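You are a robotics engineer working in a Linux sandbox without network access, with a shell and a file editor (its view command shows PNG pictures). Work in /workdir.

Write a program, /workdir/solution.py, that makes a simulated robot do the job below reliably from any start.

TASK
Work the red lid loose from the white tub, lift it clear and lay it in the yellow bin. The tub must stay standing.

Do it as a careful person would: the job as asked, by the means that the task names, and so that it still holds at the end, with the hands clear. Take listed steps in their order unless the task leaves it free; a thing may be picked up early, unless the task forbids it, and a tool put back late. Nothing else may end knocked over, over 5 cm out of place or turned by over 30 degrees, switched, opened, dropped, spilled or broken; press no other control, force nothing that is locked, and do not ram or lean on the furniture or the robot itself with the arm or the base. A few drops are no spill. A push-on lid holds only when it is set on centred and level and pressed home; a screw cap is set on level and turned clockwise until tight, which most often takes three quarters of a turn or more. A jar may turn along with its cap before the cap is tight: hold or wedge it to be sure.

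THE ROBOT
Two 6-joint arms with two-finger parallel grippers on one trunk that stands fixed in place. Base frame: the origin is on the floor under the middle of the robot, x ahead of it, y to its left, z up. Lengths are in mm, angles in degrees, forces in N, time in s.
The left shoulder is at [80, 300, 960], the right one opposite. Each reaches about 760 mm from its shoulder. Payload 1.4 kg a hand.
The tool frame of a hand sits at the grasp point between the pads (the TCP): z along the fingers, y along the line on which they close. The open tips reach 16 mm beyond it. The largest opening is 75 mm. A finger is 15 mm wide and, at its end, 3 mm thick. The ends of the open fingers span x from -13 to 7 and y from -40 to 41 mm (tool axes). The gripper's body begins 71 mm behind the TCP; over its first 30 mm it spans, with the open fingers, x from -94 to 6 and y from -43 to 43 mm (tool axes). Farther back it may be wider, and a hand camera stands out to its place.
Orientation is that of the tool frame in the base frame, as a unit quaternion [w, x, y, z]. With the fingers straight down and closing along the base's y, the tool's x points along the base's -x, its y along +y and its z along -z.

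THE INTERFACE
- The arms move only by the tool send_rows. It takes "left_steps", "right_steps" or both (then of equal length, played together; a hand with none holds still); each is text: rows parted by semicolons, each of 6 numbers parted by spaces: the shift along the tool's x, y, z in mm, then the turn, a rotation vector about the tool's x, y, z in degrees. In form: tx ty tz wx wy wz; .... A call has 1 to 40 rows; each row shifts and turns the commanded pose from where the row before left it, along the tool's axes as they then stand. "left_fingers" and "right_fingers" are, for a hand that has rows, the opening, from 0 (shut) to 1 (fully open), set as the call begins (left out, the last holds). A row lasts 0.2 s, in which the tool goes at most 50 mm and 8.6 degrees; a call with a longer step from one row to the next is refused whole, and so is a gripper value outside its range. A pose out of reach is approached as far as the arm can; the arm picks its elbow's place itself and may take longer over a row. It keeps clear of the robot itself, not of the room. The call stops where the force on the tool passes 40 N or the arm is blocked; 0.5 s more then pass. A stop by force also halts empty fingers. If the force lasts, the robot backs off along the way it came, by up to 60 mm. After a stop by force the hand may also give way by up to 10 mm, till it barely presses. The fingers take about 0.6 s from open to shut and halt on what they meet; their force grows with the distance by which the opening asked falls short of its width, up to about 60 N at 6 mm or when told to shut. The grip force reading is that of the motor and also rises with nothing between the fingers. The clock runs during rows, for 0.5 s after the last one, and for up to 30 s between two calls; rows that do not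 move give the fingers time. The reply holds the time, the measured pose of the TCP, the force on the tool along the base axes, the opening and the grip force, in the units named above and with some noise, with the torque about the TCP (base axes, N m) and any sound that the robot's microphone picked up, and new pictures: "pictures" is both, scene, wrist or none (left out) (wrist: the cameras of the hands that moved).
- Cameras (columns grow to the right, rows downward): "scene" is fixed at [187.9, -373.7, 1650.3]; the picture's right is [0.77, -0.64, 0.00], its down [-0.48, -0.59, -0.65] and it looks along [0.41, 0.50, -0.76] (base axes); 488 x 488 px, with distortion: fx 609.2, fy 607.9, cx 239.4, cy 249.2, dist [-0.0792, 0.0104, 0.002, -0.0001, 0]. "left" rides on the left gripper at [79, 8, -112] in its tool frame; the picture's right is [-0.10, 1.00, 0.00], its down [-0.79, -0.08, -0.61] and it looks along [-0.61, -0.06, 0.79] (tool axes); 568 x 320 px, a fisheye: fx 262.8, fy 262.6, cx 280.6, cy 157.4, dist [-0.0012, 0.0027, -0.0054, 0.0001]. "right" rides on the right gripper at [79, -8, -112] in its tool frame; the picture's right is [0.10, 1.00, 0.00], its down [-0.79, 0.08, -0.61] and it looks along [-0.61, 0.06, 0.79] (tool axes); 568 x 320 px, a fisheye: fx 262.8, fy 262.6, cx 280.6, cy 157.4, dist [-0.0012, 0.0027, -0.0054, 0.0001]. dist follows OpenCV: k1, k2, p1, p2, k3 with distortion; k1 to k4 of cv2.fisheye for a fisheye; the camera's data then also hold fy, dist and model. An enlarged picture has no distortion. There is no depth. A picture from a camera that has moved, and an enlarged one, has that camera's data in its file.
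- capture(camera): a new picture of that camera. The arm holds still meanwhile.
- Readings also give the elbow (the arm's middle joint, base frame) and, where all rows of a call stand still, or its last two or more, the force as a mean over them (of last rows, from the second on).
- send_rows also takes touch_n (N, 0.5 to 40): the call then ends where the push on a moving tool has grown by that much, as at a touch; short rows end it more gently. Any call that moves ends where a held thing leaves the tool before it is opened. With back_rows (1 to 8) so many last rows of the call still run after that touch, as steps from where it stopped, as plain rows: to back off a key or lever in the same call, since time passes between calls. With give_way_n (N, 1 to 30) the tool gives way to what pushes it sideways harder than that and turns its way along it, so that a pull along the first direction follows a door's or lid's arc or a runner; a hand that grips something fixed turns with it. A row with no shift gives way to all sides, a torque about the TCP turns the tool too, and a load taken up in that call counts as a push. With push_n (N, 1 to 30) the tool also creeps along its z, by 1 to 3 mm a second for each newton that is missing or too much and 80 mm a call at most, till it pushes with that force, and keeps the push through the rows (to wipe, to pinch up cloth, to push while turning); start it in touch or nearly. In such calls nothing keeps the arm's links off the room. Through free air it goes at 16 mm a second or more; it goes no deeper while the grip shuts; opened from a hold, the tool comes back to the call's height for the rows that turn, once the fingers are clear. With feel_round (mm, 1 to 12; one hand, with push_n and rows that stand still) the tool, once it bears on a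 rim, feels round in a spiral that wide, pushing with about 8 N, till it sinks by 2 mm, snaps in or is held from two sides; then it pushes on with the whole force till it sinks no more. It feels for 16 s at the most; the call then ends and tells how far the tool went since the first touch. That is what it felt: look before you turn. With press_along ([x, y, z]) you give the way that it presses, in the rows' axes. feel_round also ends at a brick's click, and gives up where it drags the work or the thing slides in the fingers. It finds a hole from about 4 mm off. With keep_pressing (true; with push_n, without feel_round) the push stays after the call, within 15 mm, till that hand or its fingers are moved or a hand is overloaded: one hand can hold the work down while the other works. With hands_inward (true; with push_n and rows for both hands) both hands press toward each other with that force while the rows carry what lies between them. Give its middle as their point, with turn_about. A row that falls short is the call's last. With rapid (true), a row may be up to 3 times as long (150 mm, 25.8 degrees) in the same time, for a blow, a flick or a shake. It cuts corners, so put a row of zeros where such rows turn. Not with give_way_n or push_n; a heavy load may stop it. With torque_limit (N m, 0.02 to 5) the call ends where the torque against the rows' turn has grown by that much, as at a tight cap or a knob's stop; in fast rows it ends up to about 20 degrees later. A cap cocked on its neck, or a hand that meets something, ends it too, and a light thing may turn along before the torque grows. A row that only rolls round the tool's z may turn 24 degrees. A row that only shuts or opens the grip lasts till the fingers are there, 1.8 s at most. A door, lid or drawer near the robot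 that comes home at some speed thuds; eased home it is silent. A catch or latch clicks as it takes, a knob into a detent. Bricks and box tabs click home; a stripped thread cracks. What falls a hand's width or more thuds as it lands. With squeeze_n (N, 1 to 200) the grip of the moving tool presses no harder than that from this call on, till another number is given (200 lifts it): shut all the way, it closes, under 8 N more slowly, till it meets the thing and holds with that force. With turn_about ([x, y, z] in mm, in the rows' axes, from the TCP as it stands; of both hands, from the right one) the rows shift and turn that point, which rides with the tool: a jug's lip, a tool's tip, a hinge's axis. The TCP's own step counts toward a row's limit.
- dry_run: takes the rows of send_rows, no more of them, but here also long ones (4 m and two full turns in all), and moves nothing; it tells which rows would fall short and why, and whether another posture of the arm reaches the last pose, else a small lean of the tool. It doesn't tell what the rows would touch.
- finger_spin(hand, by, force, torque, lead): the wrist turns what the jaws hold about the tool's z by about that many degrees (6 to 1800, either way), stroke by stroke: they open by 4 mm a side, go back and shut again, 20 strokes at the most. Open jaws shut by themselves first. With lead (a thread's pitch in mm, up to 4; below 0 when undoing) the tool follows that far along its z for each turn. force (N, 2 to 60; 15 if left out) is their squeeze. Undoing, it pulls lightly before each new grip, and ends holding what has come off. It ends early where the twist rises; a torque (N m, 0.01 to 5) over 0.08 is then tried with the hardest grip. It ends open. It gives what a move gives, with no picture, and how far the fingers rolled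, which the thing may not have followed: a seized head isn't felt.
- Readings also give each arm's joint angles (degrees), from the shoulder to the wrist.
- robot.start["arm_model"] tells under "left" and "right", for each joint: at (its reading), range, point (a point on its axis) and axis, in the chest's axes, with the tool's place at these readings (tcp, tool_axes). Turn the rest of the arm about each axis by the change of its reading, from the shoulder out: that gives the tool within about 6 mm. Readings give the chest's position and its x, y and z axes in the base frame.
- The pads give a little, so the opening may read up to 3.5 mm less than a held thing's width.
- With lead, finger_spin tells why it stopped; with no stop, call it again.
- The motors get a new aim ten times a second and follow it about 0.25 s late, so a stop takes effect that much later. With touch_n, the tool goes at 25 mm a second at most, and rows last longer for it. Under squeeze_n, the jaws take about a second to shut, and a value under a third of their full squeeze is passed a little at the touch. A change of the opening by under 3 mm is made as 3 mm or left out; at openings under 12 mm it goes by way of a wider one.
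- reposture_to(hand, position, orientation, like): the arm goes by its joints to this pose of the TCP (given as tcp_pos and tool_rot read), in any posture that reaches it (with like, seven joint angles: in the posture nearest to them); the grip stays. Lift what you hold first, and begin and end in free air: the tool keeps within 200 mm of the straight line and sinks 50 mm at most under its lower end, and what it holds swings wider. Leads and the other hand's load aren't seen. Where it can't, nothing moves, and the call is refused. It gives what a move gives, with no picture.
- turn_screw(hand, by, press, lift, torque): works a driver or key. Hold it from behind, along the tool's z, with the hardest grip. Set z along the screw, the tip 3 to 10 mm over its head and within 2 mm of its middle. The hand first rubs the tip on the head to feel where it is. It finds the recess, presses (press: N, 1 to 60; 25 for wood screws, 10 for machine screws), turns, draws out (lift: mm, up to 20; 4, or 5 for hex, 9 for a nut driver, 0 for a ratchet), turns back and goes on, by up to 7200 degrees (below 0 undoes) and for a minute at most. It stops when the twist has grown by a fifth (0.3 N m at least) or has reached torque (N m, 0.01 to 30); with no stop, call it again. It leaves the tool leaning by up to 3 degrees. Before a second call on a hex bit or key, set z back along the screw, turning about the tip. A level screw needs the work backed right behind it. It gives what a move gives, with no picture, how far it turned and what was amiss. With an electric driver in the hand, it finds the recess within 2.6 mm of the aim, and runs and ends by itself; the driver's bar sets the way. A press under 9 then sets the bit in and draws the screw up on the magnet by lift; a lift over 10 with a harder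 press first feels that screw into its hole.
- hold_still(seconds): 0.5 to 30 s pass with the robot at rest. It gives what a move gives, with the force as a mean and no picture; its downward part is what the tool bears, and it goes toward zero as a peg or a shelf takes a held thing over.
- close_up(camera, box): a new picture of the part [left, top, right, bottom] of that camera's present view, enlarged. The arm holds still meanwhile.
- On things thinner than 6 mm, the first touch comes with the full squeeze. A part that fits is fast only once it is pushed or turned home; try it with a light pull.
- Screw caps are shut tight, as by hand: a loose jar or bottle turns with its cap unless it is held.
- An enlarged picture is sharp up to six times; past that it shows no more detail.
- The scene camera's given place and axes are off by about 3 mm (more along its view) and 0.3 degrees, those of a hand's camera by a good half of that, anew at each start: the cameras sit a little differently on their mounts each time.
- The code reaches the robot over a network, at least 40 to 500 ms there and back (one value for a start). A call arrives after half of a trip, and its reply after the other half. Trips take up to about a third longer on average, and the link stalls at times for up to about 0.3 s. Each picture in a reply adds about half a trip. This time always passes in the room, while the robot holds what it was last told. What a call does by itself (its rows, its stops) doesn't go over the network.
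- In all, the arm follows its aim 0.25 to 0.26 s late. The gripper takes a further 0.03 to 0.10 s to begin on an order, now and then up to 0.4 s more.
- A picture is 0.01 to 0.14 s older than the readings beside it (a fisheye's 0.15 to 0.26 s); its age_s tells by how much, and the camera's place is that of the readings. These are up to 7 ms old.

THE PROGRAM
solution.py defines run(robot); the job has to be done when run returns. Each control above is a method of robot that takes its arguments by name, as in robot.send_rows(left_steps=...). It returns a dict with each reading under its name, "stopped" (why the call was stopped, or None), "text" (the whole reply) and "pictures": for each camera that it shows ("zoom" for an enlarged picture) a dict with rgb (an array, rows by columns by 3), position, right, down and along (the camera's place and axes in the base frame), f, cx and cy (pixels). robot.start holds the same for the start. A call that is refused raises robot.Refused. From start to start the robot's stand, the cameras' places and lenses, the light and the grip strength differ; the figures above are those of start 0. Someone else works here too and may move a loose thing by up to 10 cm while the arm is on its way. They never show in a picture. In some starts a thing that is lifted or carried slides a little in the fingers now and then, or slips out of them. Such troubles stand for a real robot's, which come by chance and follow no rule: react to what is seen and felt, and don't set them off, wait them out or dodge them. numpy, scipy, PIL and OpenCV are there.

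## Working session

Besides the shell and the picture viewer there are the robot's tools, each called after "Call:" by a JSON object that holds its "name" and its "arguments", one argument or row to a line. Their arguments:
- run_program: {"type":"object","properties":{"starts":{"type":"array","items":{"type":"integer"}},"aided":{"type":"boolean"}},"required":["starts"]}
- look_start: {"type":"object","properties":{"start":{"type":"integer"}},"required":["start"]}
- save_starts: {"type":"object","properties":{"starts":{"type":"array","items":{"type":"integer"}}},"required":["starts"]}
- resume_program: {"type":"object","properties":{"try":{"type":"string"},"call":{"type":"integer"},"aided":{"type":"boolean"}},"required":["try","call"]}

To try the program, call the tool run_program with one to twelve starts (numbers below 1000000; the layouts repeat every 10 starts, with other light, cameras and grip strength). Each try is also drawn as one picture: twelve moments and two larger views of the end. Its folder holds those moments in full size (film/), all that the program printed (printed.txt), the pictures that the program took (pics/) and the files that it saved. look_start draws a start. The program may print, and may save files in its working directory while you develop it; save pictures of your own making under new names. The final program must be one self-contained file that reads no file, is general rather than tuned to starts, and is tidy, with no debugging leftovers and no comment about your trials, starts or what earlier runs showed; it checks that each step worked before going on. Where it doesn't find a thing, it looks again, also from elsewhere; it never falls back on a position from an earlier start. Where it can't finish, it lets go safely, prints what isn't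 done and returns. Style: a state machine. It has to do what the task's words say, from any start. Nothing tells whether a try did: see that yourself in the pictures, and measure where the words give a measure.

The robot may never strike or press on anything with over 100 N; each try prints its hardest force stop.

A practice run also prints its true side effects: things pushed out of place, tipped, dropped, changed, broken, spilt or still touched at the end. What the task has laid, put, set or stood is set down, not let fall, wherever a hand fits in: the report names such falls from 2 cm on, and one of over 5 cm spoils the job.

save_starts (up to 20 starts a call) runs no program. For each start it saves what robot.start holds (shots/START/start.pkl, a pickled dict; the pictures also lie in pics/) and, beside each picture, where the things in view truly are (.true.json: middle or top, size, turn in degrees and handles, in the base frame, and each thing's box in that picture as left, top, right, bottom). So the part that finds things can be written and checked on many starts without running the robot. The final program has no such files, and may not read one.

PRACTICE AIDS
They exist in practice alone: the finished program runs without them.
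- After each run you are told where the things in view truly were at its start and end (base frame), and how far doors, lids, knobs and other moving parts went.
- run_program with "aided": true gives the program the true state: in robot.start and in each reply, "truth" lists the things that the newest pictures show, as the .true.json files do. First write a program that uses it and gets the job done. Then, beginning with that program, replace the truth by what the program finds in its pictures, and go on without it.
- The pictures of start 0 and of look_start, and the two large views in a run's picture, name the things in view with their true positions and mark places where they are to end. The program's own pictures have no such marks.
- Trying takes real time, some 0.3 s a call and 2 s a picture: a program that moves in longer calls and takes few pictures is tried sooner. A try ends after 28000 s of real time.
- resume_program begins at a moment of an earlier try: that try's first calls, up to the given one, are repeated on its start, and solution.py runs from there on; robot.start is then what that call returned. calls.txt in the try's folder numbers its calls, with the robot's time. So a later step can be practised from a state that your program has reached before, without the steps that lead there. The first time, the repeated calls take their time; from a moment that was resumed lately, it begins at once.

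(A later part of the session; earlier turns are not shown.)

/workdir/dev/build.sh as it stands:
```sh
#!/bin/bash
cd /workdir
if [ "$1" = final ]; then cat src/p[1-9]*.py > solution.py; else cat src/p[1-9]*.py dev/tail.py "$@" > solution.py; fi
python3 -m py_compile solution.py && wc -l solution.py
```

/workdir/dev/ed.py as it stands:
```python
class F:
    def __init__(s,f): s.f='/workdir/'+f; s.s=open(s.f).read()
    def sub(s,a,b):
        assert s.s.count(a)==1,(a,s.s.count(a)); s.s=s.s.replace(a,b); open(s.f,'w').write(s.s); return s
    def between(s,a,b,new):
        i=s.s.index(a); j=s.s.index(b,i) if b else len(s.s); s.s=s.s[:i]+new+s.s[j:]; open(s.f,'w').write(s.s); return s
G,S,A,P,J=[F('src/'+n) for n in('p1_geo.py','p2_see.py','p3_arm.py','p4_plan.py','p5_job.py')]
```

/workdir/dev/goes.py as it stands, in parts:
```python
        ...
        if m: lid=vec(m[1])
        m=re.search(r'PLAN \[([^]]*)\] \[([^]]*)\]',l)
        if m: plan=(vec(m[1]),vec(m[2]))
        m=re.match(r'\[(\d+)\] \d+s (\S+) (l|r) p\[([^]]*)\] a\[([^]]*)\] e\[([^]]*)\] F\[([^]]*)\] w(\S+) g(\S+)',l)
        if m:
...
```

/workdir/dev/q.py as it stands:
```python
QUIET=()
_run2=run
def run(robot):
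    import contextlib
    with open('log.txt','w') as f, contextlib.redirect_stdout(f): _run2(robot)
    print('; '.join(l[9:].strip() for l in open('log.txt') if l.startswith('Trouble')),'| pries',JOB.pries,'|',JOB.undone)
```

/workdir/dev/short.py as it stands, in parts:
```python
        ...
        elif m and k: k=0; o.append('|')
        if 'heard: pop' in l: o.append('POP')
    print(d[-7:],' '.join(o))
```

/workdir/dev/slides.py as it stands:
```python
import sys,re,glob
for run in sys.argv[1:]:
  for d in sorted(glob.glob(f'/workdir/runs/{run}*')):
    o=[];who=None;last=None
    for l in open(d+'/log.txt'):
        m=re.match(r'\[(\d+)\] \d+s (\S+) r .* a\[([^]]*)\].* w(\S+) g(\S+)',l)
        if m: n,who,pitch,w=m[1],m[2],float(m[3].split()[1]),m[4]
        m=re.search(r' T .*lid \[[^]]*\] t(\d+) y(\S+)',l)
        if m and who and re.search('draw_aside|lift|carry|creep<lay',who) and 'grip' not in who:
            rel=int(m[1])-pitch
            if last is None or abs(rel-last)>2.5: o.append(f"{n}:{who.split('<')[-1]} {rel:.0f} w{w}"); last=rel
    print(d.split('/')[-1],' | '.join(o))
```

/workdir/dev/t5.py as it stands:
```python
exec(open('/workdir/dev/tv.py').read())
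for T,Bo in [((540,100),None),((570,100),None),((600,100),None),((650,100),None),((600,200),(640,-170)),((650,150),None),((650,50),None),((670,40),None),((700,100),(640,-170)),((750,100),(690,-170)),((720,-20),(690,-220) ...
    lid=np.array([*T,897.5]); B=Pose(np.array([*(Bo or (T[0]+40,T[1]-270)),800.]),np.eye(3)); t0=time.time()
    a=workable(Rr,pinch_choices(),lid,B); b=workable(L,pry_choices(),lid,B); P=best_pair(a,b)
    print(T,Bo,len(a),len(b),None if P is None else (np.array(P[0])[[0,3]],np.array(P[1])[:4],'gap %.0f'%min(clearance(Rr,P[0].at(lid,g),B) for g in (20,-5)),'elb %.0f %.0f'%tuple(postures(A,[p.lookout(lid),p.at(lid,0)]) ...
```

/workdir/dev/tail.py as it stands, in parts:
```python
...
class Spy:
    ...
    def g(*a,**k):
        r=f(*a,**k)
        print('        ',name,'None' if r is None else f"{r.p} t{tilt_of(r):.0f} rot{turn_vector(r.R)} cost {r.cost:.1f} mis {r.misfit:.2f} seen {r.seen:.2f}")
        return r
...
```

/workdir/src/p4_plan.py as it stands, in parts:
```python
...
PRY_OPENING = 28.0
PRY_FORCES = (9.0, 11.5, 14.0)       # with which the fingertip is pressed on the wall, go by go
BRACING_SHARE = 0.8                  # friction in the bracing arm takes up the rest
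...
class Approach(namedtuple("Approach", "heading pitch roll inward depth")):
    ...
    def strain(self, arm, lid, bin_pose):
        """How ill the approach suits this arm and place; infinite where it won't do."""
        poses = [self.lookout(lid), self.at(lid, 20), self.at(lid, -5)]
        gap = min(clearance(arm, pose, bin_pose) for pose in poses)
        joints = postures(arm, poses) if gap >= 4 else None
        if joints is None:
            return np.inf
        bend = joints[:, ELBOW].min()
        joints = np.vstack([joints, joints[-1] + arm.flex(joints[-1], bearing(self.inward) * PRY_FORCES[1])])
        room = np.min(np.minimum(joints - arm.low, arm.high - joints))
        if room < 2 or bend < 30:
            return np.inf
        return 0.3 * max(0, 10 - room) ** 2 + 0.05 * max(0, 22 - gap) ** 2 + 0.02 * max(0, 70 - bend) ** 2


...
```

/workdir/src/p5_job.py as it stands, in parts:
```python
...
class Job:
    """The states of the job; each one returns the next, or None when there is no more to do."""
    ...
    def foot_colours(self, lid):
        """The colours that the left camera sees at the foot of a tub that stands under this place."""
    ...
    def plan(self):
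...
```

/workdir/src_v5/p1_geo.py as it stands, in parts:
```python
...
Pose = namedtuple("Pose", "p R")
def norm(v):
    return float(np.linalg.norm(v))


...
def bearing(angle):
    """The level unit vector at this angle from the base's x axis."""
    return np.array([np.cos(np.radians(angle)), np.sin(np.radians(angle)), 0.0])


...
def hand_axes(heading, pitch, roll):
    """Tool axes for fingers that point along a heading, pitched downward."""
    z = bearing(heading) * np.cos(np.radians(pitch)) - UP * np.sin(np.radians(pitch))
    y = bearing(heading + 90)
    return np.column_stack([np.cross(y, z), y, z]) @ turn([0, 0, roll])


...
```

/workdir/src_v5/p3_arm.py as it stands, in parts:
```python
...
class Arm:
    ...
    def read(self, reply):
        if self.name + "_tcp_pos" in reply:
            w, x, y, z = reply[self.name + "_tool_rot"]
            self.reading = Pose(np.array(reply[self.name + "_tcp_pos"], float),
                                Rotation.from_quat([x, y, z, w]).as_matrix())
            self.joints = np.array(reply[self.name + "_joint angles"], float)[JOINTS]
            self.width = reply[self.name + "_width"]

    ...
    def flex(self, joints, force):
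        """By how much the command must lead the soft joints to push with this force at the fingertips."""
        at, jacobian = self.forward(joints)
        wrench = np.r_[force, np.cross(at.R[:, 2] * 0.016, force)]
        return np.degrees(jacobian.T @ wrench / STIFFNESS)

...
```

```bash
cd /workdir; python3 dev/goes.py 057 | grep -v pinch | paste -s | sed 's/057_/\n/g; s/  */ /g'; python3 dev/slides.py 057 | cut -c1-120; n=$(grep -n "grip<pry_loose" runs/057_start53/log.txt | head -1 | cut -d: -f1); sed -n "$((n-9)),$((n+8))p" runs/057_start53/log.txt | grep -v capture | sed 's/ e\[[^]]*\]//; s/  */ /g; s/\[ /[/g' | cut -c1-150;  n=$(grep -n "grip<pry_loose" runs/057_start56/log.txt | head -1 | cut -d: -f1); sed -n "$((n-9)),$((n+8))p" runs/057_start56/log.txt | grep -v capture | sed 's/ e\[[^]]*\]//; s/  */ /g; s/\[ /[/g' | cut -c1-150
```

```text
start45	 go@42 POP w28 N6.6 e40 z 16 | tub 1 | moved [-1. -2.]	
start47	 go@41 no w28 N7.8 e47 z 17 | tub 0 | moved [ 1. -1.]	 go@96 POP w28 N10.4 e59 z 14 | tub 1 | moved [ 0. -2.]	
start50	 go@41 POP w28 N8.6 e37 z 16 | tub 0 | moved [-1. -3.]	
start51	 go@44 POP w28 N7.5 e41 z 15 | tub 1 | moved [ 0. -2.]	
start52	 go@44 POP w28 N7.7 e45 z 16 | tub 1 | moved [-1. -2.]	
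start53	 go@45 no w28 N7.6 e45 z 16 | tub 1 | moved [ 1. -1.]	 go@102 POP w28 N9.5 e58 z 16 | tub 1 | moved [-1. -4.]	
start54	 go@40 POP w28 N6.0 e38 z 16 | tub 1 | moved [-1. -2.]	
start56	 go@45 no w28 N7.8 e50 z 20 | tub 0 | moved [0. 2.]	 go@101 POP w28 N10.7 e61 z 12 | tub 0 | moved [-1. -3.]	
start58	 go@43 POP w28 N7.6 e38 z 16 | tub 1 | moved [ 0. -3.]	
start59	 go@49 POP w28 N8.0 e41 z 14 | tub 0 | moved [-1. -3.]
057_start45 50:draw_aside 2 w10.1
057_start47 104:draw_aside 2 w9.9
057_start50 49:draw_aside 1 w9.9
057_start51 52:draw_aside 2 w10.0
057_start52 52:draw_aside 1 w9.9
057_start53 110:draw_aside 2 w10.0 | 150:lay -63 w47.6
057_start54 48:draw_aside 1 w9.9 | 72:carry 4 w9.1
057_start56 109:draw_aside 2 w9.9
057_start58 51:draw_aside 2 w9.9 | 88:lay -63 w48.4
057_start59 57:draw_aside 2 w9.9 | 81:lay -1 w9.9
[43] 46s creep<pry_loose l p[660.9 189.5 878.4] a[-60. 0. -101.3] F[1.7 0.2 -1. ] w0.0 g40
[44] 47s creep<pry_loose l p[661.1 183.5 879.7] a[-60. -0. -100.8] F[7.8 2. -3.3] w0.0 g40
 T tub [648 104 851] t1 y91
[45] 49s brace<pry_loose l p[660. 180.8 879.3] a[-60.5 -0. -101. ] F[-6.2 3.3 1.9] w0.0 g39
[45] 49s brace<pry_loose r p[620.7 26.2 903.4] a[50.8 -0.5 -90.5] F[0.3 -4. 0.5] w10.0 g54
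 T tub [648 103 851] t1 y91 lid [648 103 899] t1 y91
[46] 51s brace<pry_loose l p[659.5 179.6 879.4] a[-60.7 -0. -100.9] F[0.7 6. 0.2] w0.0 g40
[46] 51s brace<pry_loose r p[620. 27.4 903.6] a[51.1 -0.4 -90.5] F[-2.3 -7.1 0.9] w10.0 g54
[47] 52s brace<pry_loose l p[659.2 179. 879.6] a[-60.9 0. -100.9] F[2.3 8.3 -0.1] w0.0 g40
[48] 54s grip<pry_loose l p[659.6 179.2 880.7] a[-60.8 -0.2 -100.3] F[1.3 7.6 0.2] w27.6 g0
 T tub [649 103 856] t2 y91 lid [649 101 903] t2 y91
[49] 56s pry_loose l p[661.6 183.5 877.9] a[-60. 0.2 -101.1] F[-6.9 -0.5 1.8] w28.0 g0
[49] 56s pry_loose r p[623. 22.7 904.1] a[50.2 -0.7 -90.5] F[-0.8 -1.1 3. ] w10.0 g54
 T tub [649 103 854] t2 y91 lid [649 101 901] t2 y91
[50] 57s move<pry_loose l p[663.9 203.6 883.9] a[-60. -0.2 -100.2] F[-6.8 -0.8 2.9] w28.0 g0
 T tub [648 104 854] t2 y91 lid [648 102 901] t2 y91
[51] 59s move<pry_loose l p[571.8 194.6 932. ] a[-60.3 4. -91. ] F[2.1 -0.7 -2. ] w0.0 g42
 T tub [648 104 853] t2 y91
 T tub [649 52 851] t0 y91
[44] 44s creep<pry_loose l p[675. 127.2 862.5] a[-50.1 0.2 -101.1] F[-7.6 -0.5 2.5] w0.0 g34
[45] 46s brace<pry_loose l p[674.2 123.9 862.9] a[-50.4 0.1 -101.1] F[1.2 2.6 -0.8] w0.0 g33
[45] 46s brace<pry_loose r p[623. -17.1 913.7] a[45.6 -0.2 -89.8] F[0.8 -3.3 0.7] w9.9 g50
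 T tub [648 53 850] t0 y91 lid [649 54 898] t0 y91
[46] 48s brace<pry_loose l p[673.7 123.3 862.9] a[-50.3 -0. -100.9] F[2. 7.3 -2.7] w0.0 g34
[46] 48s brace<pry_loose r p[622. -14.9 913.8] a[46.1 -0.2 -90. ] F[1.5 -6.8 -0.2] w9.9 g50
 T tub [648 54 850] t0 y92 lid [648 54 898] t0 y92
[47] 49s brace<pry_loose l p[673.5 122.8 863.9] a[-50.5 -0.2 -100.7] F[4.4 8. -1.8] w0.0 g33
[48] 51s grip<pry_loose l p[674.1 122.8 860.7] a[-50.4 0.6 -101.3] F[2.6 7.8 -1.1] w27.8 g0
 T tub [649 54 854] t1 y92 lid [648 54 902] t1 y92
[49] 52s pry_loose l p[675.8 127.8 859.5] a[-49.5 0.7 -101.2] F[4.9 -0.1 -3.1] w28.1 g0
[49] 52s pry_loose r p[624.5 -21.3 915.3] a[45.1 -0.6 -90.1] F[-0.9 0. 0.2] w9.9 g50
 T tub [648 54 853] t1 y92 lid [648 53 901] t1 y92
[50] 54s move<pry_loose l p[673.8 148.2 859.7] a[-50. 0.6 -101.3] F[-0.1 -1.8 -1.1] w28.1 g0
 T tub [647 54 851] t1 y92 lid [648 54 898] t1 y92
[51] 56s move<pry_loose l p[586.3 128.4 918.1] a[-50. 3.8 -90.4] F[2.9 0.9 -2.1] w0.0 g39
 T tub [648 54 851] t1 y92
```

```bash
cd /workdir && cat > dev/held.py <<'EOF'
import sys,re,glob,numpy as np
exec(open('/workdir/src/p1_geo.py').read())
def vec(s): return np.array(s.split(),float)
for run in sys.argv[1:]:
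  for d in sorted(glob.glob(f'/workdir/runs/{run}*')):
    o=[];hand=None;ws=[]
    for l in open(d+'/log.txt'):
        m=re.match(r'\[(\d+)\] \d+s (\S+) r p\[([^]]*)\] a\[([^]]*)\].* w(\S+) g(\S+)',l)
        if m: who=m[2].split('<')[-1]; hand=Pose(vec(m[3]),hand_axes(*vec(m[4]))); w=float(m[5])
        m=re.search(r'find_held_lid \[([^]]*)\]',l)
        if m and who in('take_hold','lift','carry','lay'):
            q=(vec(m[1])-hand.p)@hand.R; o.append((who,q,w))
    if o and (np.ptp([q for _,q,_ in o],axis=0).max()>3 or np.ptp([w for *_,w in o])>0.4):
        print(d.split('/')[-1],' | '.join(f"{a} {q[0]:.0f} {q[1]:.0f} {q[2]:.0f} w{w}" for a,q,w in o))
EOF
python3 dev/held.py 038 045 048 057
```

```text
038_start14 take_hold -30 1 58 w9.2 | lift -30 6 57 w9.2 | carry -30 6 57 w9.0 | lay -31 6 58 w9.0
038_start15 take_hold -31 0 58 w10.0 | lift -31 -0 58 w10.0 | carry -30 -0 60 w10.0 | lay -32 1 61 w10.0
038_start18 take_hold -28 1 57 w9.4 | lift -27 1 56 w9.4 | carry -27 3 57 w9.4 | lay -28 4 58 w9.3
038_start20 take_hold -30 1 58 w9.4 | lift -30 1 58 w9.4 | carry -30 1 59 w9.4 | lay -31 7 61 w9.4
038_start21 take_hold -27 2 59 w9.1 | lift -27 2 57 w9.1 | carry -27 2 58 w9.1 | lay -29 7 59 w9.1
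038_start22 take_hold -29 0 58 w9.9 | lift -28 0 57 w9.9 | carry -29 1 59 w9.9 | lay -30 3 60 w9.9
038_start24 take_hold -29 0 57 w9.1 | lift -29 1 55 w9.1 | carry -28 1 56 w9.1 | lay -29 6 58 w9.1
038_start25 take_hold -31 -0 59 w9.9 | lift -31 0 58 w9.9 | carry -31 1 60 w9.9 | lay -32 1 61 w9.9
045_start27 take_hold -29 4 58 w9.6 | lift -29 5 58 w9.6 | carry -29 5 59 w9.6 | lay -29 7 61 w9.6
045_start30 take_hold -30 1 58 w9.6 | lift -30 1 57 w9.6 | carry -29 2 59 w9.2 | lay -31 2 60 w9.2
045_start35 take_hold -30 1 58 w9.9 | lift -29 1 57 w9.9 | carry -29 1 59 w9.9 | lay -29 7 60 w9.9
048_start37 take_hold -27 1 58 w9.8 | lift -27 0 58 w9.8 | carry -26 1 59 w9.8 | lay -27 2 61 w9.8
048_start40 take_hold -29 2 59 w9.8 | lift -28 2 56 w9.8 | carry -27 2 58 w9.4 | lay -29 2 59 w9.4
048_start42 take_hold -29 -0 58 w9.7 | lift -30 5 57 w9.5 | carry -29 -0 59 w9.5 | lay -30 2 60 w9.7
048_start45 take_hold -32 0 59 w9.5 | lift -32 0 57 w9.5 | carry -31 0 59 w9.5 | lay -32 6 59 w9.2
057_start45 take_hold -31 0 59 w9.5 | lift -31 6 57 w9.2 | carry -29 6 58 w9.2 | lay -31 6 59 w9.2
057_start47 take_hold -27 -1 58 w9.9 | lift -27 -1 57 w9.9 | carry -27 -1 58 w9.9 | lay -28 3 60 w9.9
057_start50 take_hold -29 0 58 w9.5 | lift -29 5 57 w9.5 | carry -28 5 58 w9.5 | lay -30 2 59 w9.5
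057_start52 take_hold -30 -1 58 w9.9 | lift -31 -0 58 w9.9 | carry -30 -1 59 w9.9 | lay -31 1 61 w9.9
057_start54 take_hold -29 3 59 w9.5 | lift -29 3 58 w9.5 | carry -29 7 60 w9.1 | lay -30 7 61 w9.1
057_start59 take_hold -32 -1 59 w9.9 | lift -31 -0 58 w9.9 | carry -31 -0 60 w9.9 | lay -32 0 61 w9.9
```

```bash
cd /workdir && sed -i 's/PRY_FORCES = (9.0, 11.5, 14.0)       #/PRY_FORCES = (12.5, 14.0, 16.0)      #/; s/bearing(self.inward) \* PRY_FORCES\[1\])/bearing(self.inward) * PRY_FORCES[0] * BRACING_SHARE)/' src/p4_plan.py && grep -n "PRY_FORCES" src/*.py && python3 dev/t5.py | head -8 && dev/build.sh final && (python3 -m pyflakes solution.py; awk 'length>120{print FILENAME": "FNR}' solution.py) 2>&1 | head; cat > /tmp/unused.py <<'EOF'
import ast,re,collections
s=open('/workdir/solution.py').read()
names=collections.Counter(re.findall(r'[A-Za-z_]\w*',s))
print([n for n,c in names.items() if c==1 and re.search(r'(def |class |^|self\.)'+n+r'\b *[(=:,]',s,re.M)])
EOF
python3 /tmp/unused.py
```

```text
src/p4_plan.py:12:PRY_FORCES = (12.5, 14.0, 16.0)      # with which the fingertip is pressed on the wall, go by go
src/p4_plan.py:80:        joints = np.vstack([joints, joints[-1] + arm.flex(joints[-1], bearing(self.inward) * PRY_FORCES[0] * BRACING_SHARE)])
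src/p5_job.py:206:        pry, force = self.pry, PRY_FORCES[min(self.pries, len(PRY_FORCES) - 1)]
(540, 100) None 48 6 (array([25., 65.]), array([ -70.,    0., -101., -108.]), 'gap 18', 'elb 118 92') 0.2s
(570, 100) None 53 7 (array([50., 75.]), array([ -65.,    0., -101., -103.]), 'gap 10', 'elb 116 89') 0.2s
(600, 100) None 53 9 (array([50., 75.]), array([ -65.,    0., -101., -103.]), 'gap 10', 'elb 109 77') 0.2s
(650, 100) None 53 7 (array([50., 75.]), array([ -60.,    0., -101.,  -98.]), 'gap 10', 'elb 95 65') 0.2s
(600, 200) (640, -170) 66 7 (array([60., 85.]), array([ -55.,    0., -101.,  -93.]), 'gap 31', 'elb 86 87') 0.2s
(650, 150) None 53 7 (array([50., 75.]), array([ -60.,    0., -101.,  -98.]), 'gap 10', 'elb 86 61') 0.2s
(650, 50) None 53 7 (array([50., 75.]), array([ -60.,    0., -101.,  -98.]), 'gap 10', 'elb 102 66') 0.2s
(670, 40) None 53 7 (array([45., 80.]), array([ -55.,    0., -101.,  -93.]), 'gap 10', 'elb 97 66') 0.2s
1020 solution.py
python3.13: No module named pyflakes
solution.py: 584
['run']
```

```bash
cd /workdir && cat > /tmp/e5.py <<'EOF'
exec(open('/workdir/dev/ed.py').read())
P.sub("        joints = np.vstack([joints, joints[-1] + arm.flex(joints[-1], bearing(self.inward) * PRY_FORCES[0] * BRACING_SHARE)])\n",
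"        push = bearing(self.inward) * PRY_FORCES[0] * BRACING_SHARE\n        joints = np.vstack([joints, joints[-1] + arm.flex(joints[-1], push)])\n")
EOF
python3 /tmp/e5.py; cat > dev/m.py <<'EOF'
_ts=Job.tub_stands
MARG=[]
def _t(s):
    place, colour = s.foot
    d=np.linalg.norm(s.foot_colours(place)-colour,axis=1); MARG.append(f"{np.mean(d<.04):.2f}/{np.median(d):.3f}"); print('FOOT',MARG[-1])
    return np.mean(d<.04)>.5
Job.tub_stands=_t
EOF
dev/build.sh dev/q.py dev/m.py
```

```text
1102 solution.py
```

Call:
{"name": "run_program", "arguments": {
  "starts": [70210,133701,5502,918273,40414,777775,260006,8887,314158,601999],
  "aided": false
}}

```text
start 70210: the program ran to its end; ended at 132 s after 98 calls; force stops 0; side effects: none; picture: runs/058_start70210/film.png
truly, at the start (base frame, mm): stock tub middle [600.0, 100.0, 850.0], turned 90.0 degrees; dispatch bin middle [640.0, -170.0, 840.0], turned 90.0 degrees; stock tub lid middle [600.0, 100.0, 898.0], turned 90.0 degrees; cut lining piece middle [659.0, 411.0, 800.0], its own corners [[805.0, 264.0, 800.0], [786.0, 564.0, 800.0], [523.0, 554.0, 800.0], [541.0, 254.0, 800.0]], 100% lying open; top thread cupboard drawer middle [621.0, 350.0, 630.0], slid to 0.0 (shut 0.0, open 308.0); impulse sealer cord middle [698.0, -552.0, 895.0]
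truly, at the end (base frame, mm): stock tub middle [600.0, 102.0, 850.0], turned 89.0 degrees; dispatch bin middle [639.0, -170.0, 840.0], turned 90.0 degrees; stock tub lid middle [664.0, -172.0, 809.0], turned 41.0 degrees; cut lining piece middle [659.0, 411.0, 800.0], its own corners [[805.0, 264.0, 800.0], [786.0, 564.0, 800.0], [523.0, 554.0, 800.0], [541.0, 254.0, 800.0]], 100% lying open; impulse sealer cord middle [698.0, -552.0, 895.0]; top thread cupboard drawer middle [621.0, 350.0, 630.0], slid to 0.0 (shut 0.0, open 308.0); impulse sealer plug middle [888.0, -520.0, 1020.0], turned -90.0 degrees
truly, parts that move: top thread cupboard drawer slides from 0 (shut) to 308 (open) mm: 0 at the start, 0 to 0 on the way, 0 at the end; right thread cupboard door turns from 0 (shut) to 108 (open) degrees: 0 at the start, 0 to 0 on the way, 0 at the end
 | pries 1 | None

start 133701: the program ran to its end; ended at 105 s after 93 calls; force stops 0; side effects: none; picture: runs/058_start133701/film.png
truly, at the start (base frame, mm): stock tub middle [650.0, 150.0, 850.0], turned 90.0 degrees; stock tub lid middle [650.0, 150.0, 898.0], turned 90.0 degrees; dispatch bin middle [690.0, -120.0, 840.0], turned 90.0 degrees; cut lining piece middle [709.0, 461.0, 800.0], its own corners [[855.0, 314.0, 800.0], [836.0, 614.0, 800.0], [573.0, 604.0, 800.0], [591.0, 304.0, 800.0]], 100% lying open; top thread cupboard drawer middle [671.0, 400.0, 630.0], slid to 0.0 (shut 0.0, open 308.0); impulse sealer cord middle [748.0, -502.0, 895.0]; impulse sealer middle [480.0, -730.0, 925.0], turned 90.0 degrees
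truly, at the end (base frame, mm): stock tub middle [647.0, 152.0, 850.0], turned 91.0 degrees; dispatch bin middle [690.0, -120.0, 840.0], turned 90.0 degrees; stock tub lid middle [714.0, -122.0, 809.0], turned 41.0 degrees; cut lining piece middle [709.0, 461.0, 800.0], its own corners [[855.0, 314.0, 800.0], [836.0, 614.0, 800.0], [573.0, 604.0, 800.0], [591.0, 304.0, 800.0]], 100% lying open; impulse sealer cord middle [748.0, -502.0, 895.0]; top thread cupboard drawer middle [671.0, 400.0, 630.0], slid to 0.0 (shut 0.0, open 308.0); impulse sealer plug middle [938.0, -470.0, 1020.0], turned -90.0 degrees
truly, parts that move: top thread cupboard drawer slides from 0 (shut) to 308 (open) mm: 0 at the start, 0 to 0 on the way, 0 at the end; right thread cupboard door turns from 0 (shut) to 108 (open) degrees: 0 at the start, 0 to 0 on the way, 0 at the end
 | pries 1 | None

start 5502: the program ran to its end; ended at 238 s after 211 calls; force stops 0; side effects: none; picture: runs/058_start5502/film.png
truly, at the start (base frame, mm): stock tub middle [650.0, 50.0, 850.0], turned 90.0 degrees; dispatch bin middle [690.0, -220.0, 840.0], turned 90.0 degrees; cut lining piece middle [709.0, 361.0, 800.0], its own corners [[855.0, 214.0, 800.0], [836.0, 514.0, 800.0], [573.0, 504.0, 800.0], [591.0, 204.0, 800.0]], 100% lying open; stock tub lid middle [650.0, 50.0, 898.0], turned 90.0 degrees; top thread cupboard drawer middle [671.0, 300.0, 630.0], slid to 0.0 (shut 0.0, open 308.0)
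truly, at the end (base frame, mm): stock tub middle [645.0, 58.0, 850.0], turned 93.0 degrees; dispatch bin middle [690.0, -220.0, 840.0], turned 90.0 degrees; stock tub lid middle [716.0, -221.0, 809.0], turned 41.0 degrees; cut lining piece middle [709.0, 361.0, 800.0], its own corners [[855.0, 214.0, 800.0], [836.0, 514.0, 800.0], [573.0, 504.0, 800.0], [591.0, 204.0, 800.0]], 100% lying open; impulse sealer cord middle [748.0, -602.0, 895.0]; top thread cupboard drawer middle [671.0, 300.0, 630.0], slid to 0.0 (shut 0.0, open 308.0); impulse sealer plug middle [938.0, -570.0, 1020.0], turned -90.0 degrees
truly, parts that move: top thread cupboard drawer slides from 0 (shut) to 308 (open) mm: 0 at the start, 0 to 0 on the way, 0 at the end; right thread cupboard door turns from 0 (shut) to 108 (open) degrees: 0 at the start, 0 to 0 on the way, 0 at the end
the lid has not come loose; the lid has not come loose | pries 3 | None

start 918273: the program ran to its end; ended at 186 s after 150 calls; force stops 0; side effects: none; picture: runs/058_start918273/film.png
truly, at the start (base frame, mm): stock tub middle [650.0, 100.0, 850.0], turned 90.0 degrees; stock tub lid middle [650.0, 100.0, 898.0], turned 90.0 degrees; dispatch bin middle [690.0, -170.0, 840.0], turned 90.0 degrees; cut lining piece middle [709.0, 411.0, 800.0], its own corners [[855.0, 264.0, 800.0], [836.0, 564.0, 800.0], [573.0, 554.0, 800.0], [591.0, 254.0, 800.0]], 100% lying open; top thread cupboard drawer middle [671.0, 350.0, 630.0], slid to 0.0 (shut 0.0, open 308.0); impulse sealer cord middle [748.0, -552.0, 895.0]
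truly, at the end (base frame, mm): stock tub middle [644.0, 104.0, 850.0], turned 96.0 degrees; dispatch bin middle [690.0, -170.0, 840.0], turned 90.0 degrees; stock tub lid middle [714.0, -175.0, 809.0], turned 43.0 degrees; cut lining piece middle [709.0, 411.0, 800.0], its own corners [[855.0, 264.0, 800.0], [836.0, 564.0, 800.0], [573.0, 554.0, 800.0], [591.0, 254.0, 800.0]], 100% lying open; impulse sealer cord middle [748.0, -552.0, 895.0]; top thread cupboard drawer middle [671.0, 350.0, 630.0], slid to 0.0 (shut 0.0, open 308.0); impulse sealer plug middle [938.0, -520.0, 1020.0], turned -90.0 degrees
truly, parts that move: top thread cupboard drawer slides from 0 (shut) to 308 (open) mm: 0 at the start, 0 to 0 on the way, 0 at the end; right thread cupboard door turns from 0 (shut) to 108 (open) degrees: 0 at the start, 0 to 0 on the way, 0 at the end
the lid has not come loose | pries 2 | None

start 40414: the program ran to its end; ended at 195 s after 154 calls; force stops 0; side effects: none; picture: runs/058_start40414/film.png
truly, at the start (base frame, mm): stock tub middle [600.0, 100.0, 850.0], turned 90.0 degrees; dispatch bin middle [640.0, -170.0, 840.0], turned 90.0 degrees; stock tub lid middle [600.0, 100.0, 898.0], turned 90.0 degrees; cut lining piece middle [659.0, 411.0, 800.0], its own corners [[805.0, 264.0, 800.0], [786.0, 564.0, 800.0], [523.0, 554.0, 800.0], [541.0, 254.0, 800.0]], 100% lying open; top thread cupboard drawer middle [621.0, 350.0, 630.0], slid to 0.0 (shut 0.0, open 308.0); impulse sealer cord middle [698.0, -552.0, 895.0]
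truly, at the end (base frame, mm): stock tub middle [600.0, 106.0, 850.0], turned 90.0 degrees; dispatch bin middle [642.0, -170.0, 840.0], turned 90.0 degrees; stock tub lid middle [671.0, -171.0, 809.0], turned 31.0 degrees; cut lining piece middle [659.0, 411.0, 800.0], its own corners [[805.0, 264.0, 800.0], [786.0, 564.0, 800.0], [523.0, 554.0, 800.0], [541.0, 254.0, 800.0]], 100% lying open; impulse sealer cord middle [698.0, -552.0, 895.0]; top thread cupboard drawer middle [621.0, 350.0, 630.0], slid to 0.0 (shut 0.0, open 308.0); impulse sealer plug middle [888.0, -520.0, 1020.0], turned -90.0 degrees
truly, parts that move: top thread cupboard drawer slides from 0 (shut) to 308 (open) mm: 0 at the start, 0 to 0 on the way, 0 at the end; right thread cupboard door turns from 0 (shut) to 108 (open) degrees: 0 at the start, 0 to 0 on the way, 0 at the end
the lid has not come loose | pries 2 | None

start 777775: the program ran to its end; ended at 116 s after 99 calls; force stops 0; side effects: none; picture: runs/058_start777775/film.png
truly, at the start (base frame, mm): stock tub middle [650.0, 150.0, 850.0], turned 90.0 degrees; stock tub lid middle [650.0, 150.0, 898.0], turned 90.0 degrees; dispatch bin middle [690.0, -120.0, 840.0], turned 90.0 degrees; cut lining piece middle [709.0, 461.0, 800.0], its own corners [[855.0, 314.0, 800.0], [836.0, 614.0, 800.0], [573.0, 604.0, 800.0], [591.0, 304.0, 800.0]], 100% lying open; top thread cupboard drawer middle [671.0, 400.0, 630.0], slid to 0.0 (shut 0.0, open 308.0); impulse sealer cord middle [748.0, -502.0, 895.0]; impulse sealer middle [480.0, -730.0, 925.0], turned 90.0 degrees
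truly, at the end (base frame, mm): stock tub middle [649.0, 151.0, 850.0], turned 89.0 degrees; dispatch bin middle [686.0, -120.0, 840.0], turned 91.0 degrees; stock tub lid middle [709.0, -119.0, 809.0], turned 43.0 degrees; cut lining piece middle [709.0, 461.0, 800.0], its own corners [[855.0, 314.0, 800.0], [836.0, 614.0, 800.0], [573.0, 604.0, 800.0], [591.0, 304.0, 800.0]], 100% lying open; impulse sealer cord middle [748.0, -502.0, 895.0]; top thread cupboard drawer middle [671.0, 400.0, 630.0], slid to 0.0 (shut 0.0, open 308.0); impulse sealer plug middle [938.0, -470.0, 1020.0], turned -90.0 degrees
truly, parts that move: top thread cupboard drawer slides from 0 (shut) to 308 (open) mm: 0 at the start, 0 to 0 on the way, 0 at the end; right thread cupboard door turns from 0 (shut) to 108 (open) degrees: 0 at the start, 0 to 0 on the way, 0 at the end
 | pries 1 | None

start 260006: the program ran to its end; ended at 113 s after 100 calls; force stops 0; side effects: none; picture: runs/058_start260006/film.png
truly, at the start (base frame, mm): stock tub middle [650.0, 50.0, 850.0], turned 90.0 degrees; dispatch bin middle [690.0, -220.0, 840.0], turned 90.0 degrees; cut lining piece middle [709.0, 361.0, 800.0], its own corners [[855.0, 214.0, 800.0], [836.0, 514.0, 800.0], [573.0, 504.0, 800.0], [591.0, 204.0, 800.0]], 100% lying open; stock tub lid middle [650.0, 50.0, 898.0], turned 90.0 degrees; top thread cupboard drawer middle [671.0, 300.0, 630.0], slid to 0.0 (shut 0.0, open 308.0); sealer timer middle [435.0, -735.0, 901.0], turned to 0.0 degrees (shut 0.0, open 180.0)
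truly, at the end (base frame, mm): stock tub middle [645.0, 49.0, 850.0], turned 96.0 degrees; dispatch bin middle [696.0, -219.0, 840.0], turned 90.0 degrees; stock tub lid middle [732.0, -221.0, 809.0], turned 43.0 degrees; cut lining piece middle [709.0, 361.0, 800.0], its own corners [[855.0, 214.0, 800.0], [836.0, 514.0, 800.0], [573.0, 504.0, 800.0], [591.0, 204.0, 800.0]], 100% lying open; impulse sealer cord middle [748.0, -602.0, 895.0]; top thread cupboard drawer middle [671.0, 300.0, 630.0], slid to 0.0 (shut 0.0, open 308.0); impulse sealer plug middle [938.0, -570.0, 1020.0], turned -90.0 degrees
truly, parts that move: top thread cupboard drawer slides from 0 (shut) to 308 (open) mm: 0 at the start, 0 to 0 on the way, 0 at the end; sealer timer turns from 0 (shut) to 180 (open) degrees: 0 at the start, 0 to 0 on the way, 0 at the end; right thread cupboard door turns from 0 (shut) to 108 (open) degrees: 0 at the start, 0 to 0 on the way, 0 at the end
 | pries 1 | None

start 8887: the program ran to its end; ended at 117 s after 96 calls; force stops 0; side effects: none; picture: runs/058_start8887/film.png
truly, at the start (base frame, mm): stock tub middle [650.0, 100.0, 850.0], turned 90.0 degrees; stock tub lid middle [650.0, 100.0, 898.0], turned 90.0 degrees; dispatch bin middle [690.0, -170.0, 840.0], turned 90.0 degrees; cut lining piece middle [709.0, 411.0, 800.0], its own corners [[855.0, 264.0, 800.0], [836.0, 564.0, 800.0], [573.0, 554.0, 800.0], [591.0, 254.0, 800.0]], 100% lying open; top thread cupboard drawer middle [671.0, 350.0, 630.0], slid to 0.0 (shut 0.0, open 308.0); impulse sealer cord middle [748.0, -552.0, 895.0]
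truly, at the end (base frame, mm): stock tub middle [649.0, 102.0, 850.0], turned 89.0 degrees; dispatch bin middle [689.0, -170.0, 840.0], turned 90.0 degrees; stock tub lid middle [715.0, -172.0, 809.0], turned 41.0 degrees; cut lining piece middle [709.0, 411.0, 800.0], its own corners [[855.0, 264.0, 800.0], [836.0, 564.0, 800.0], [573.0, 554.0, 800.0], [591.0, 254.0, 800.0]], 100% lying open; impulse sealer cord middle [748.0, -552.0, 895.0]; top thread cupboard drawer middle [671.0, 350.0, 630.0], slid to 0.0 (shut 0.0, open 308.0); impulse sealer plug middle [938.0, -520.0, 1020.0], turned -90.0 degrees
truly, parts that move: top thread cupboard drawer slides from 0 (shut) to 308 (open) mm: 0 at the start, 0 to 0 on the way, 0 at the end; right thread cupboard door turns from 0 (shut) to 108 (open) degrees: 0 at the start, 0 to 0 on the way, 0 at the end
 | pries 1 | None

start 314158: the program ran to its end; ended at 126 s after 98 calls; force stops 0; side effects: none; picture: runs/058_start314158/film.png
truly, at the start (base frame, mm): stock tub middle [600.0, 100.0, 850.0], turned 90.0 degrees; dispatch bin middle [640.0, -170.0, 840.0], turned 90.0 degrees; stock tub lid middle [600.0, 100.0, 898.0], turned 90.0 degrees; cut lining piece middle [659.0, 411.0, 800.0], its own corners [[805.0, 264.0, 800.0], [786.0, 564.0, 800.0], [523.0, 554.0, 800.0], [541.0, 254.0, 800.0]], 100% lying open; top thread cupboard drawer middle [621.0, 350.0, 630.0], slid to 0.0 (shut 0.0, open 308.0); impulse sealer cord middle [698.0, -552.0, 895.0]
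truly, at the end (base frame, mm): stock tub middle [602.0, 100.0, 850.0], turned 90.0 degrees; dispatch bin middle [640.0, -170.0, 840.0], turned 90.0 degrees; stock tub lid middle [666.0, -174.0, 809.0], turned 40.0 degrees; cut lining piece middle [659.0, 411.0, 800.0], its own corners [[805.0, 264.0, 800.0], [786.0, 564.0, 800.0], [523.0, 554.0, 800.0], [541.0, 254.0, 800.0]], 100% lying open; impulse sealer cord middle [698.0, -552.0, 895.0]; top thread cupboard drawer middle [621.0, 350.0, 630.0], slid to 0.0 (shut 0.0, open 308.0); impulse sealer plug middle [888.0, -520.0, 1020.0], turned -90.0 degrees
truly, parts that move: top thread cupboard drawer slides from 0 (shut) to 308 (open) mm: 0 at the start, 0 to 0 on the way, 0 at the end; right thread cupboard door turns from 0 (shut) to 108 (open) degrees: 0 at the start, 0 to 0 on the way, 0 at the end
 | pries 1 | None

start 601999: the program ran to its end; ended at 224 s after 155 calls; force stops 0; side effects: none; picture: runs/058_start601999/film.png
truly, at the start (base frame, mm): stock tub middle [650.0, 150.0, 850.0], turned 90.0 degrees; stock tub lid middle [650.0, 150.0, 898.0], turned 90.0 degrees; dispatch bin middle [690.0, -120.0, 840.0], turned 90.0 degrees; cut lining piece middle [709.0, 461.0, 800.0], its own corners [[855.0, 314.0, 800.0], [836.0, 614.0, 800.0], [573.0, 604.0, 800.0], [591.0, 304.0, 800.0]], 100% lying open; top thread cupboard drawer middle [671.0, 400.0, 630.0], slid to 0.0 (shut 0.0, open 308.0); impulse sealer cord middle [748.0, -502.0, 895.0]; impulse sealer middle [480.0, -730.0, 925.0], turned 90.0 degrees
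truly, at the end (base frame, mm): stock tub middle [645.0, 155.0, 850.0], turned 92.0 degrees; dispatch bin middle [690.0, -120.0, 840.0], turned 90.0 degrees; stock tub lid middle [714.0, -122.0, 809.0], turned 41.0 degrees; cut lining piece middle [709.0, 461.0, 800.0], its own corners [[855.0, 314.0, 800.0], [836.0, 614.0, 800.0], [573.0, 604.0, 800.0], [591.0, 304.0, 800.0]], 100% lying open; impulse sealer cord middle [748.0, -502.0, 895.0]; top thread cupboard drawer middle [671.0, 400.0, 630.0], slid to 0.0 (shut 0.0, open 308.0); impulse sealer plug middle [938.0, -470.0, 1020.0], turned -90.0 degrees
truly, parts that move: top thread cupboard drawer slides from 0 (shut) to 308 (open) mm: 0 at the start, 0 to 0 on the way, 0 at the end; right thread cupboard door turns from 0 (shut) to 108 (open) degrees: 0 at the start, 0 to 0 on the way, 0 at the end
the lid has not come loose | pries 2 | None
```

```bash
cd /workdir && cat > dev/goes2.py <<'EOF'
import sys,re,glob,numpy as np
exec(open('/workdir/src/p1_geo.py').read())
np.set_printoptions(precision=1,suppress=True)
def vec(s): return np.array(s.split(),float)
rows=[]
for run in sys.argv[1:]:
  for d in sorted(glob.glob(f'/workdir/runs/{run}*')):
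    L=open(d+'/log.txt').read().split('\n'); last={}; lid=None; rot=None; heldrot=None
    for i,l in enumerate(L):
        m=re.search(r'track_lid \[([^]]*)\] t\S+ rot\[([^]]*)\]',l)
        if m: lid=vec(m[1]); rot=vec(m[2])
        m=re.search(r'find_held_lid \[([^]]*)\]',l)
        if m: rl=vec(m[1])
        m=re.search(r'PLAN \[([^]]*)\] \[([^]]*)\]',l)
        if m: plan=(vec(m[1]),vec(m[2]))
        m=re.match(r'\[(\d+)\] \d+s (\S+) (l|r) p\[([^]]*)\] a\[([^]]*)\] e\[([^]]*)\] F\[([^]]*)\] w(\S+) g(\S+)',l)
        if m:
            n,who,arm,p,a,e,F,w,g=m.groups(); p,a,e,F=map(vec,(p,a,e,F))
            if who=='creep<pry_loose': rest=p
            if who=='grip<pry_loose':
                pop=any('heard: pop' in x for x in L[i:i+6]); p0,a0,F0=last['l']; pr,ar,Fr=last['r']
                tips=p0+hand_axes(*a0)@[0,0,16]; v=lid-tips; sl=a0[0]-np.degrees(np.arctan2(v[1],v[0]))
                rows.append((pop,f"{d.split('start')[-1]:>6} {'POP' if pop else 'no '} depth {lid[2]-p0[2]:.1f}>{lid[2]-p[2]:.1f} slant {sl:.0f} r {norm(v[:2]):.1f} a{a0}>{a[1:]} F{F0} in{norm((p0-rest)[:2]):.1f} | R dz {pr[2]-rl[2]:.1f} a{ar} F{Fr} opp {plan[1][3]+180-plan[0][3]:.0f}"))
            last[arm]=(p,a,F)
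for p,s in sorted(rows,key=lambda r:r[0]): print(re.sub(r'  +',' ',s).replace('[ ','['))
EOF
python3 dev/goes2.py 057 058; grep -h FOOT runs/058*/log.txt | tr '\n' ' '
```

```text
 47 no depth 18.2>17.2 slant 43 r 65.8 a[-59.8 0. -101.1]>[-0. -100.7] F[7.3 7.6 -2.9] in3.9 | R dz -1.0 a[50.7 -0.4 -90.1] F[-2.1 -6.3 0.5] opp 7
 53 no depth 17.3>16.2 slant 41 r 63.2 a[-60.9 0. -100.9]>[-0.2 -100.3] F[2.3 8.3 -0.1] in4.9 | R dz -0.4 a[51.1 -0.4 -90.5] F[-2.3 -7.1 0.9] opp 7
 56 no depth 16.4>19.6 slant 40 r 62.7 a[-50.5 -0.2 -100.7]>[0.6 -101.3] F[4.4 8. -1.8] in4.6 | R dz -2.1 a[46.1 -0.2 -90. ] F[1.5 -6.8 -0.2] opp 7
 40414 no depth 19.9>17.2 slant 40 r 62.2 a[-65.8 0.1 -100.8]>[-0.4 -100.3] F[6.5 10.4 -4. ] in5.7 | R dz 0.3 a[51. -0.5 -90.1] F[-3.2 -8.3 2.4] opp 2
 5502 no depth 20.2>21.2 slant 38 r 58.9 a[-55.9 0. -100.6]>[0.3 -100.5] F[2.2 10.4 -2.9] in9.0 | R dz 0.7 a[51. -0.3 -90.3] F[1. -7.1 0.8] opp 7
 5502 no depth 17.8>19.5 slant 38 r 58.7 a[-56.1 -0.1 -100.5]>[0.2 -100.4] F[5.7 11.8 -3.1] in9.6 | R dz 0.3 a[51.3 -0.5 -90. ] F[-1.1 -9.6 2. ] opp 7
601999 no depth 16.7>15.5 slant 39 r 59.9 a[-61.2 0.2 -100.2]>[0.1 -99.9] F[2.7 10.8 -2.2] in6.8 | R dz -0.5 a[46.5 -0.9 -89.8] F[-2.7 -8.8 2.2] opp 2
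918273 no depth 18.0>19.1 slant 39 r 57.9 a[-55.9 0. -101.2]>[0.2 -100.5] F[0.1 10.7 -0.8] in7.8 | R dz 1.5 a[51.8 -0.2 -90.2] F[-4.4 -9.6 2.6] opp 7
 45 POP depth 18.1>15.7 slant 41 r 63.5 a[-60.9 0.2 -101.1]>[0.1 -100.5] F[0.3 6.9 -0.7] in5.4 | R dz -1.5 a[50.7 -0.4 -90.5] F[-1.9 -5.1 1.1] opp 7
 47 POP depth 17.5>13.6 slant 43 r 64.6 a[-59.9 0.2 -101.6]>[-0.3 -101. ] F[4.6 9.9 -2.8] in5.2 | R dz -1.2 a[50.9 -0.3 -90.3] F[-3.3 -8.2 1.8] opp 7
 50 POP depth 18.5>15.6 slant 41 r 64.0 a[-65.4 -0.1 -100.8]>[-0.4 -100.1] F[4.1 7.4 -1.4] in4.5 | R dz -0.5 a[50.6 -0.3 -90.2] F[-1.6 -6.2 1.3] opp 2
 51 POP depth 17.4>14.6 slant 40 r 62.1 a[-60.7 0.1 -100.9]>[-0.3 -100.2] F[-0.4 6.6 -0.4] in4.9 | R dz 1.0 a[51.3 -0.2 -90.5] F[-2.2 -6.8 1.4] opp 7
 52 POP depth 17.7>15.7 slant 38 r 59.2 a[-56.1 0.1 -101.2]>[-0.3 -100.5] F[3. 7.7 -1.3] in7.6 | R dz -0.8 a[46. -0.1 -90.2] F[0.2 -6.8 0.8] opp 7
 53 POP depth 17.8>16.2 slant 40 r 63.0 a[-61.1 0.1 -101.2]>[-0. -100.6] F[-5.8 8.4 1.4] in5.2 | R dz 0.1 a[51.1 -0.7 -90.1] F[-2.3 -8.2 2.7] opp 7
 54 POP depth 19.9>15.5 slant 39 r 63.0 a[-65.9 0.3 -101.1]>[-0.4 -100.5] F[2.6 7.3 -1.4] in4.7 | R dz 1.3 a[50.9 -0.4 -90.3] F[-1.1 -5.3 1.2] opp 2
 56 POP depth 18.7>12.1 slant 36 r 59.0 a[-56.4 -0.3 -101. ]>[-1.2 -99.9] F[-2.2 11.2 0.2] in8.3 | R dz -2.2 a[51.1 -0.3 -90. ] F[-0.8 -7.7 0.1] opp 7
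 58 POP depth 17.4>16.3 slant 41 r 64.9 a[-65.4 -0.1 -101. ]>[-0.2 -101. ] F[1.6 7.9 -0.6] in3.7 | R dz 1.6 a[50.6 -0.5 -90. ] F[-2.6 -7.3 -0.4] opp 2
 59 POP depth 18.0>13.9 slant 42 r 62.9 a[-60.5 0.2 -101.2]>[-0.2 -100.3] F[7.1 9.2 -2.5] in4.6 | R dz 0.2 a[51.1 -0.5 -90.3] F[-1.3 -5.2 1. ] opp 7
133701 POP depth 17.2>12.1 slant 40 r 62.9 a[-60.4 -0.3 -100.6]>[-0.8 -99.1] F[1.5 11.1 -1.8] in7.1 | R dz -0.6 a[51.2 -0.4 -90. ] F[2.1 -6.4 -0.5] opp 7
260006 POP depth 15.4>12.0 slant 37 r 58.7 a[-56.3 -0.2 -101.2]>[-0.8 -100.3] F[5. 10.2 -2.5] in8.9 | R dz -3.0 a[46.7 -0.4 -90.1] F[-0.9 -8.2 1. ] opp 7
314158 POP depth 16.8>13.9 slant 41 r 63.9 a[-70.6 -0.1 -100.4]>[-0.2 -100.3] F[1.3 9.5 -1.1] in5.3 | R dz -2.5 a[51.3 -0.4 -90.2] F[-5.1 -7.8 0.9] opp 2
 40414 POP depth 17.2>12.2 slant 40 r 61.6 a[-65.6 -0.3 -100.6]>[-0.3 -99.4] F[2. 12. -1.8] in6.0 | R dz 0.5 a[55.9 -0.6 -90.1] F[-1.6 -8.4 1.1] opp 2
 5502 POP depth 15.5>7.4 slant 38 r 56.7 a[-56.5 -0.1 -100.6]>[-1.4 -99.4] F[0. 13. -3.2] in11.2 | R dz 0.3 a[51.8 -0.8 -90.5] F[-2.5 -11.4 2.9] opp 2
601999 POP depth 18.3>12.9 slant 38 r 59.4 a[-61.3 0.2 -101.3]>[-0. -100.2] F[1.2 11.6 -1.1] in8.0 | R dz 1.1 a[51.4 -0.7 -90.6] F[-2.1 -8.9 2.2] opp 7
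 70210 POP depth 17.7>17.0 slant 40 r 61.3 a[-71.1 -0.2 -101.4]>[-0.1 -101.3] F[0.8 9.8 -0.8] in5.7 | R dz 0.3 a[50.8 -0.2 -90.6] F[-2.2 -7.2 0.8] opp 2
777775 POP depth 19.5>15.3 slant 40 r 61.6 a[-60.7 0.2 -101.2]>[-0.3 -100.5] F[1.9 10.9 -2. ] in6.8 | R dz -1.8 a[51.1 -0.2 -90. ] F[-1.6 -8.5 1.3] opp 7
 8887 POP depth 18.2>14.0 slant 39 r 60.2 a[-61. 0.1 -101.4]>[-0.3 -100.8] F[4.6 10.7 -2.8] in7.0 | R dz 2.3 a[51.4 -0.8 -90.4] F[0.7 -7.8 0.1] opp 7
918273 POP depth 15.9>13.2 slant 36 r 57.8 a[-56.7 -0.1 -100.9]>[-0.6 -100. ] F[4.2 11.2 -3.8] in9.9 | R dz 0.7 a[51.5 -0.1 -90.4] F[-1.7 -9.9 2.7] opp 2
FOOT 1.00/0.001 FOOT 1.00/0.001 FOOT 1.00/0.001 FOOT 1.00/0.001 FOOT 1.00/0.003 FOOT 1.00/0.003 FOOT 1.00/0.002 FOOT 1.00/0.002 FOOT 1.00/0.002 FOOT 1.00/0.002 FOOT 1.00/0.001 FOOT 1.00/0.001 FOOT 1.00/0.001 FOOT 1.00/0.001 FOOT 1.00/0.004 FOOT 1.00/0.005 FOOT 1.00/0.002 FOOT 1.00/0.002 FOOT 1.00/0.002 FOOT 1.00/0.002 
```

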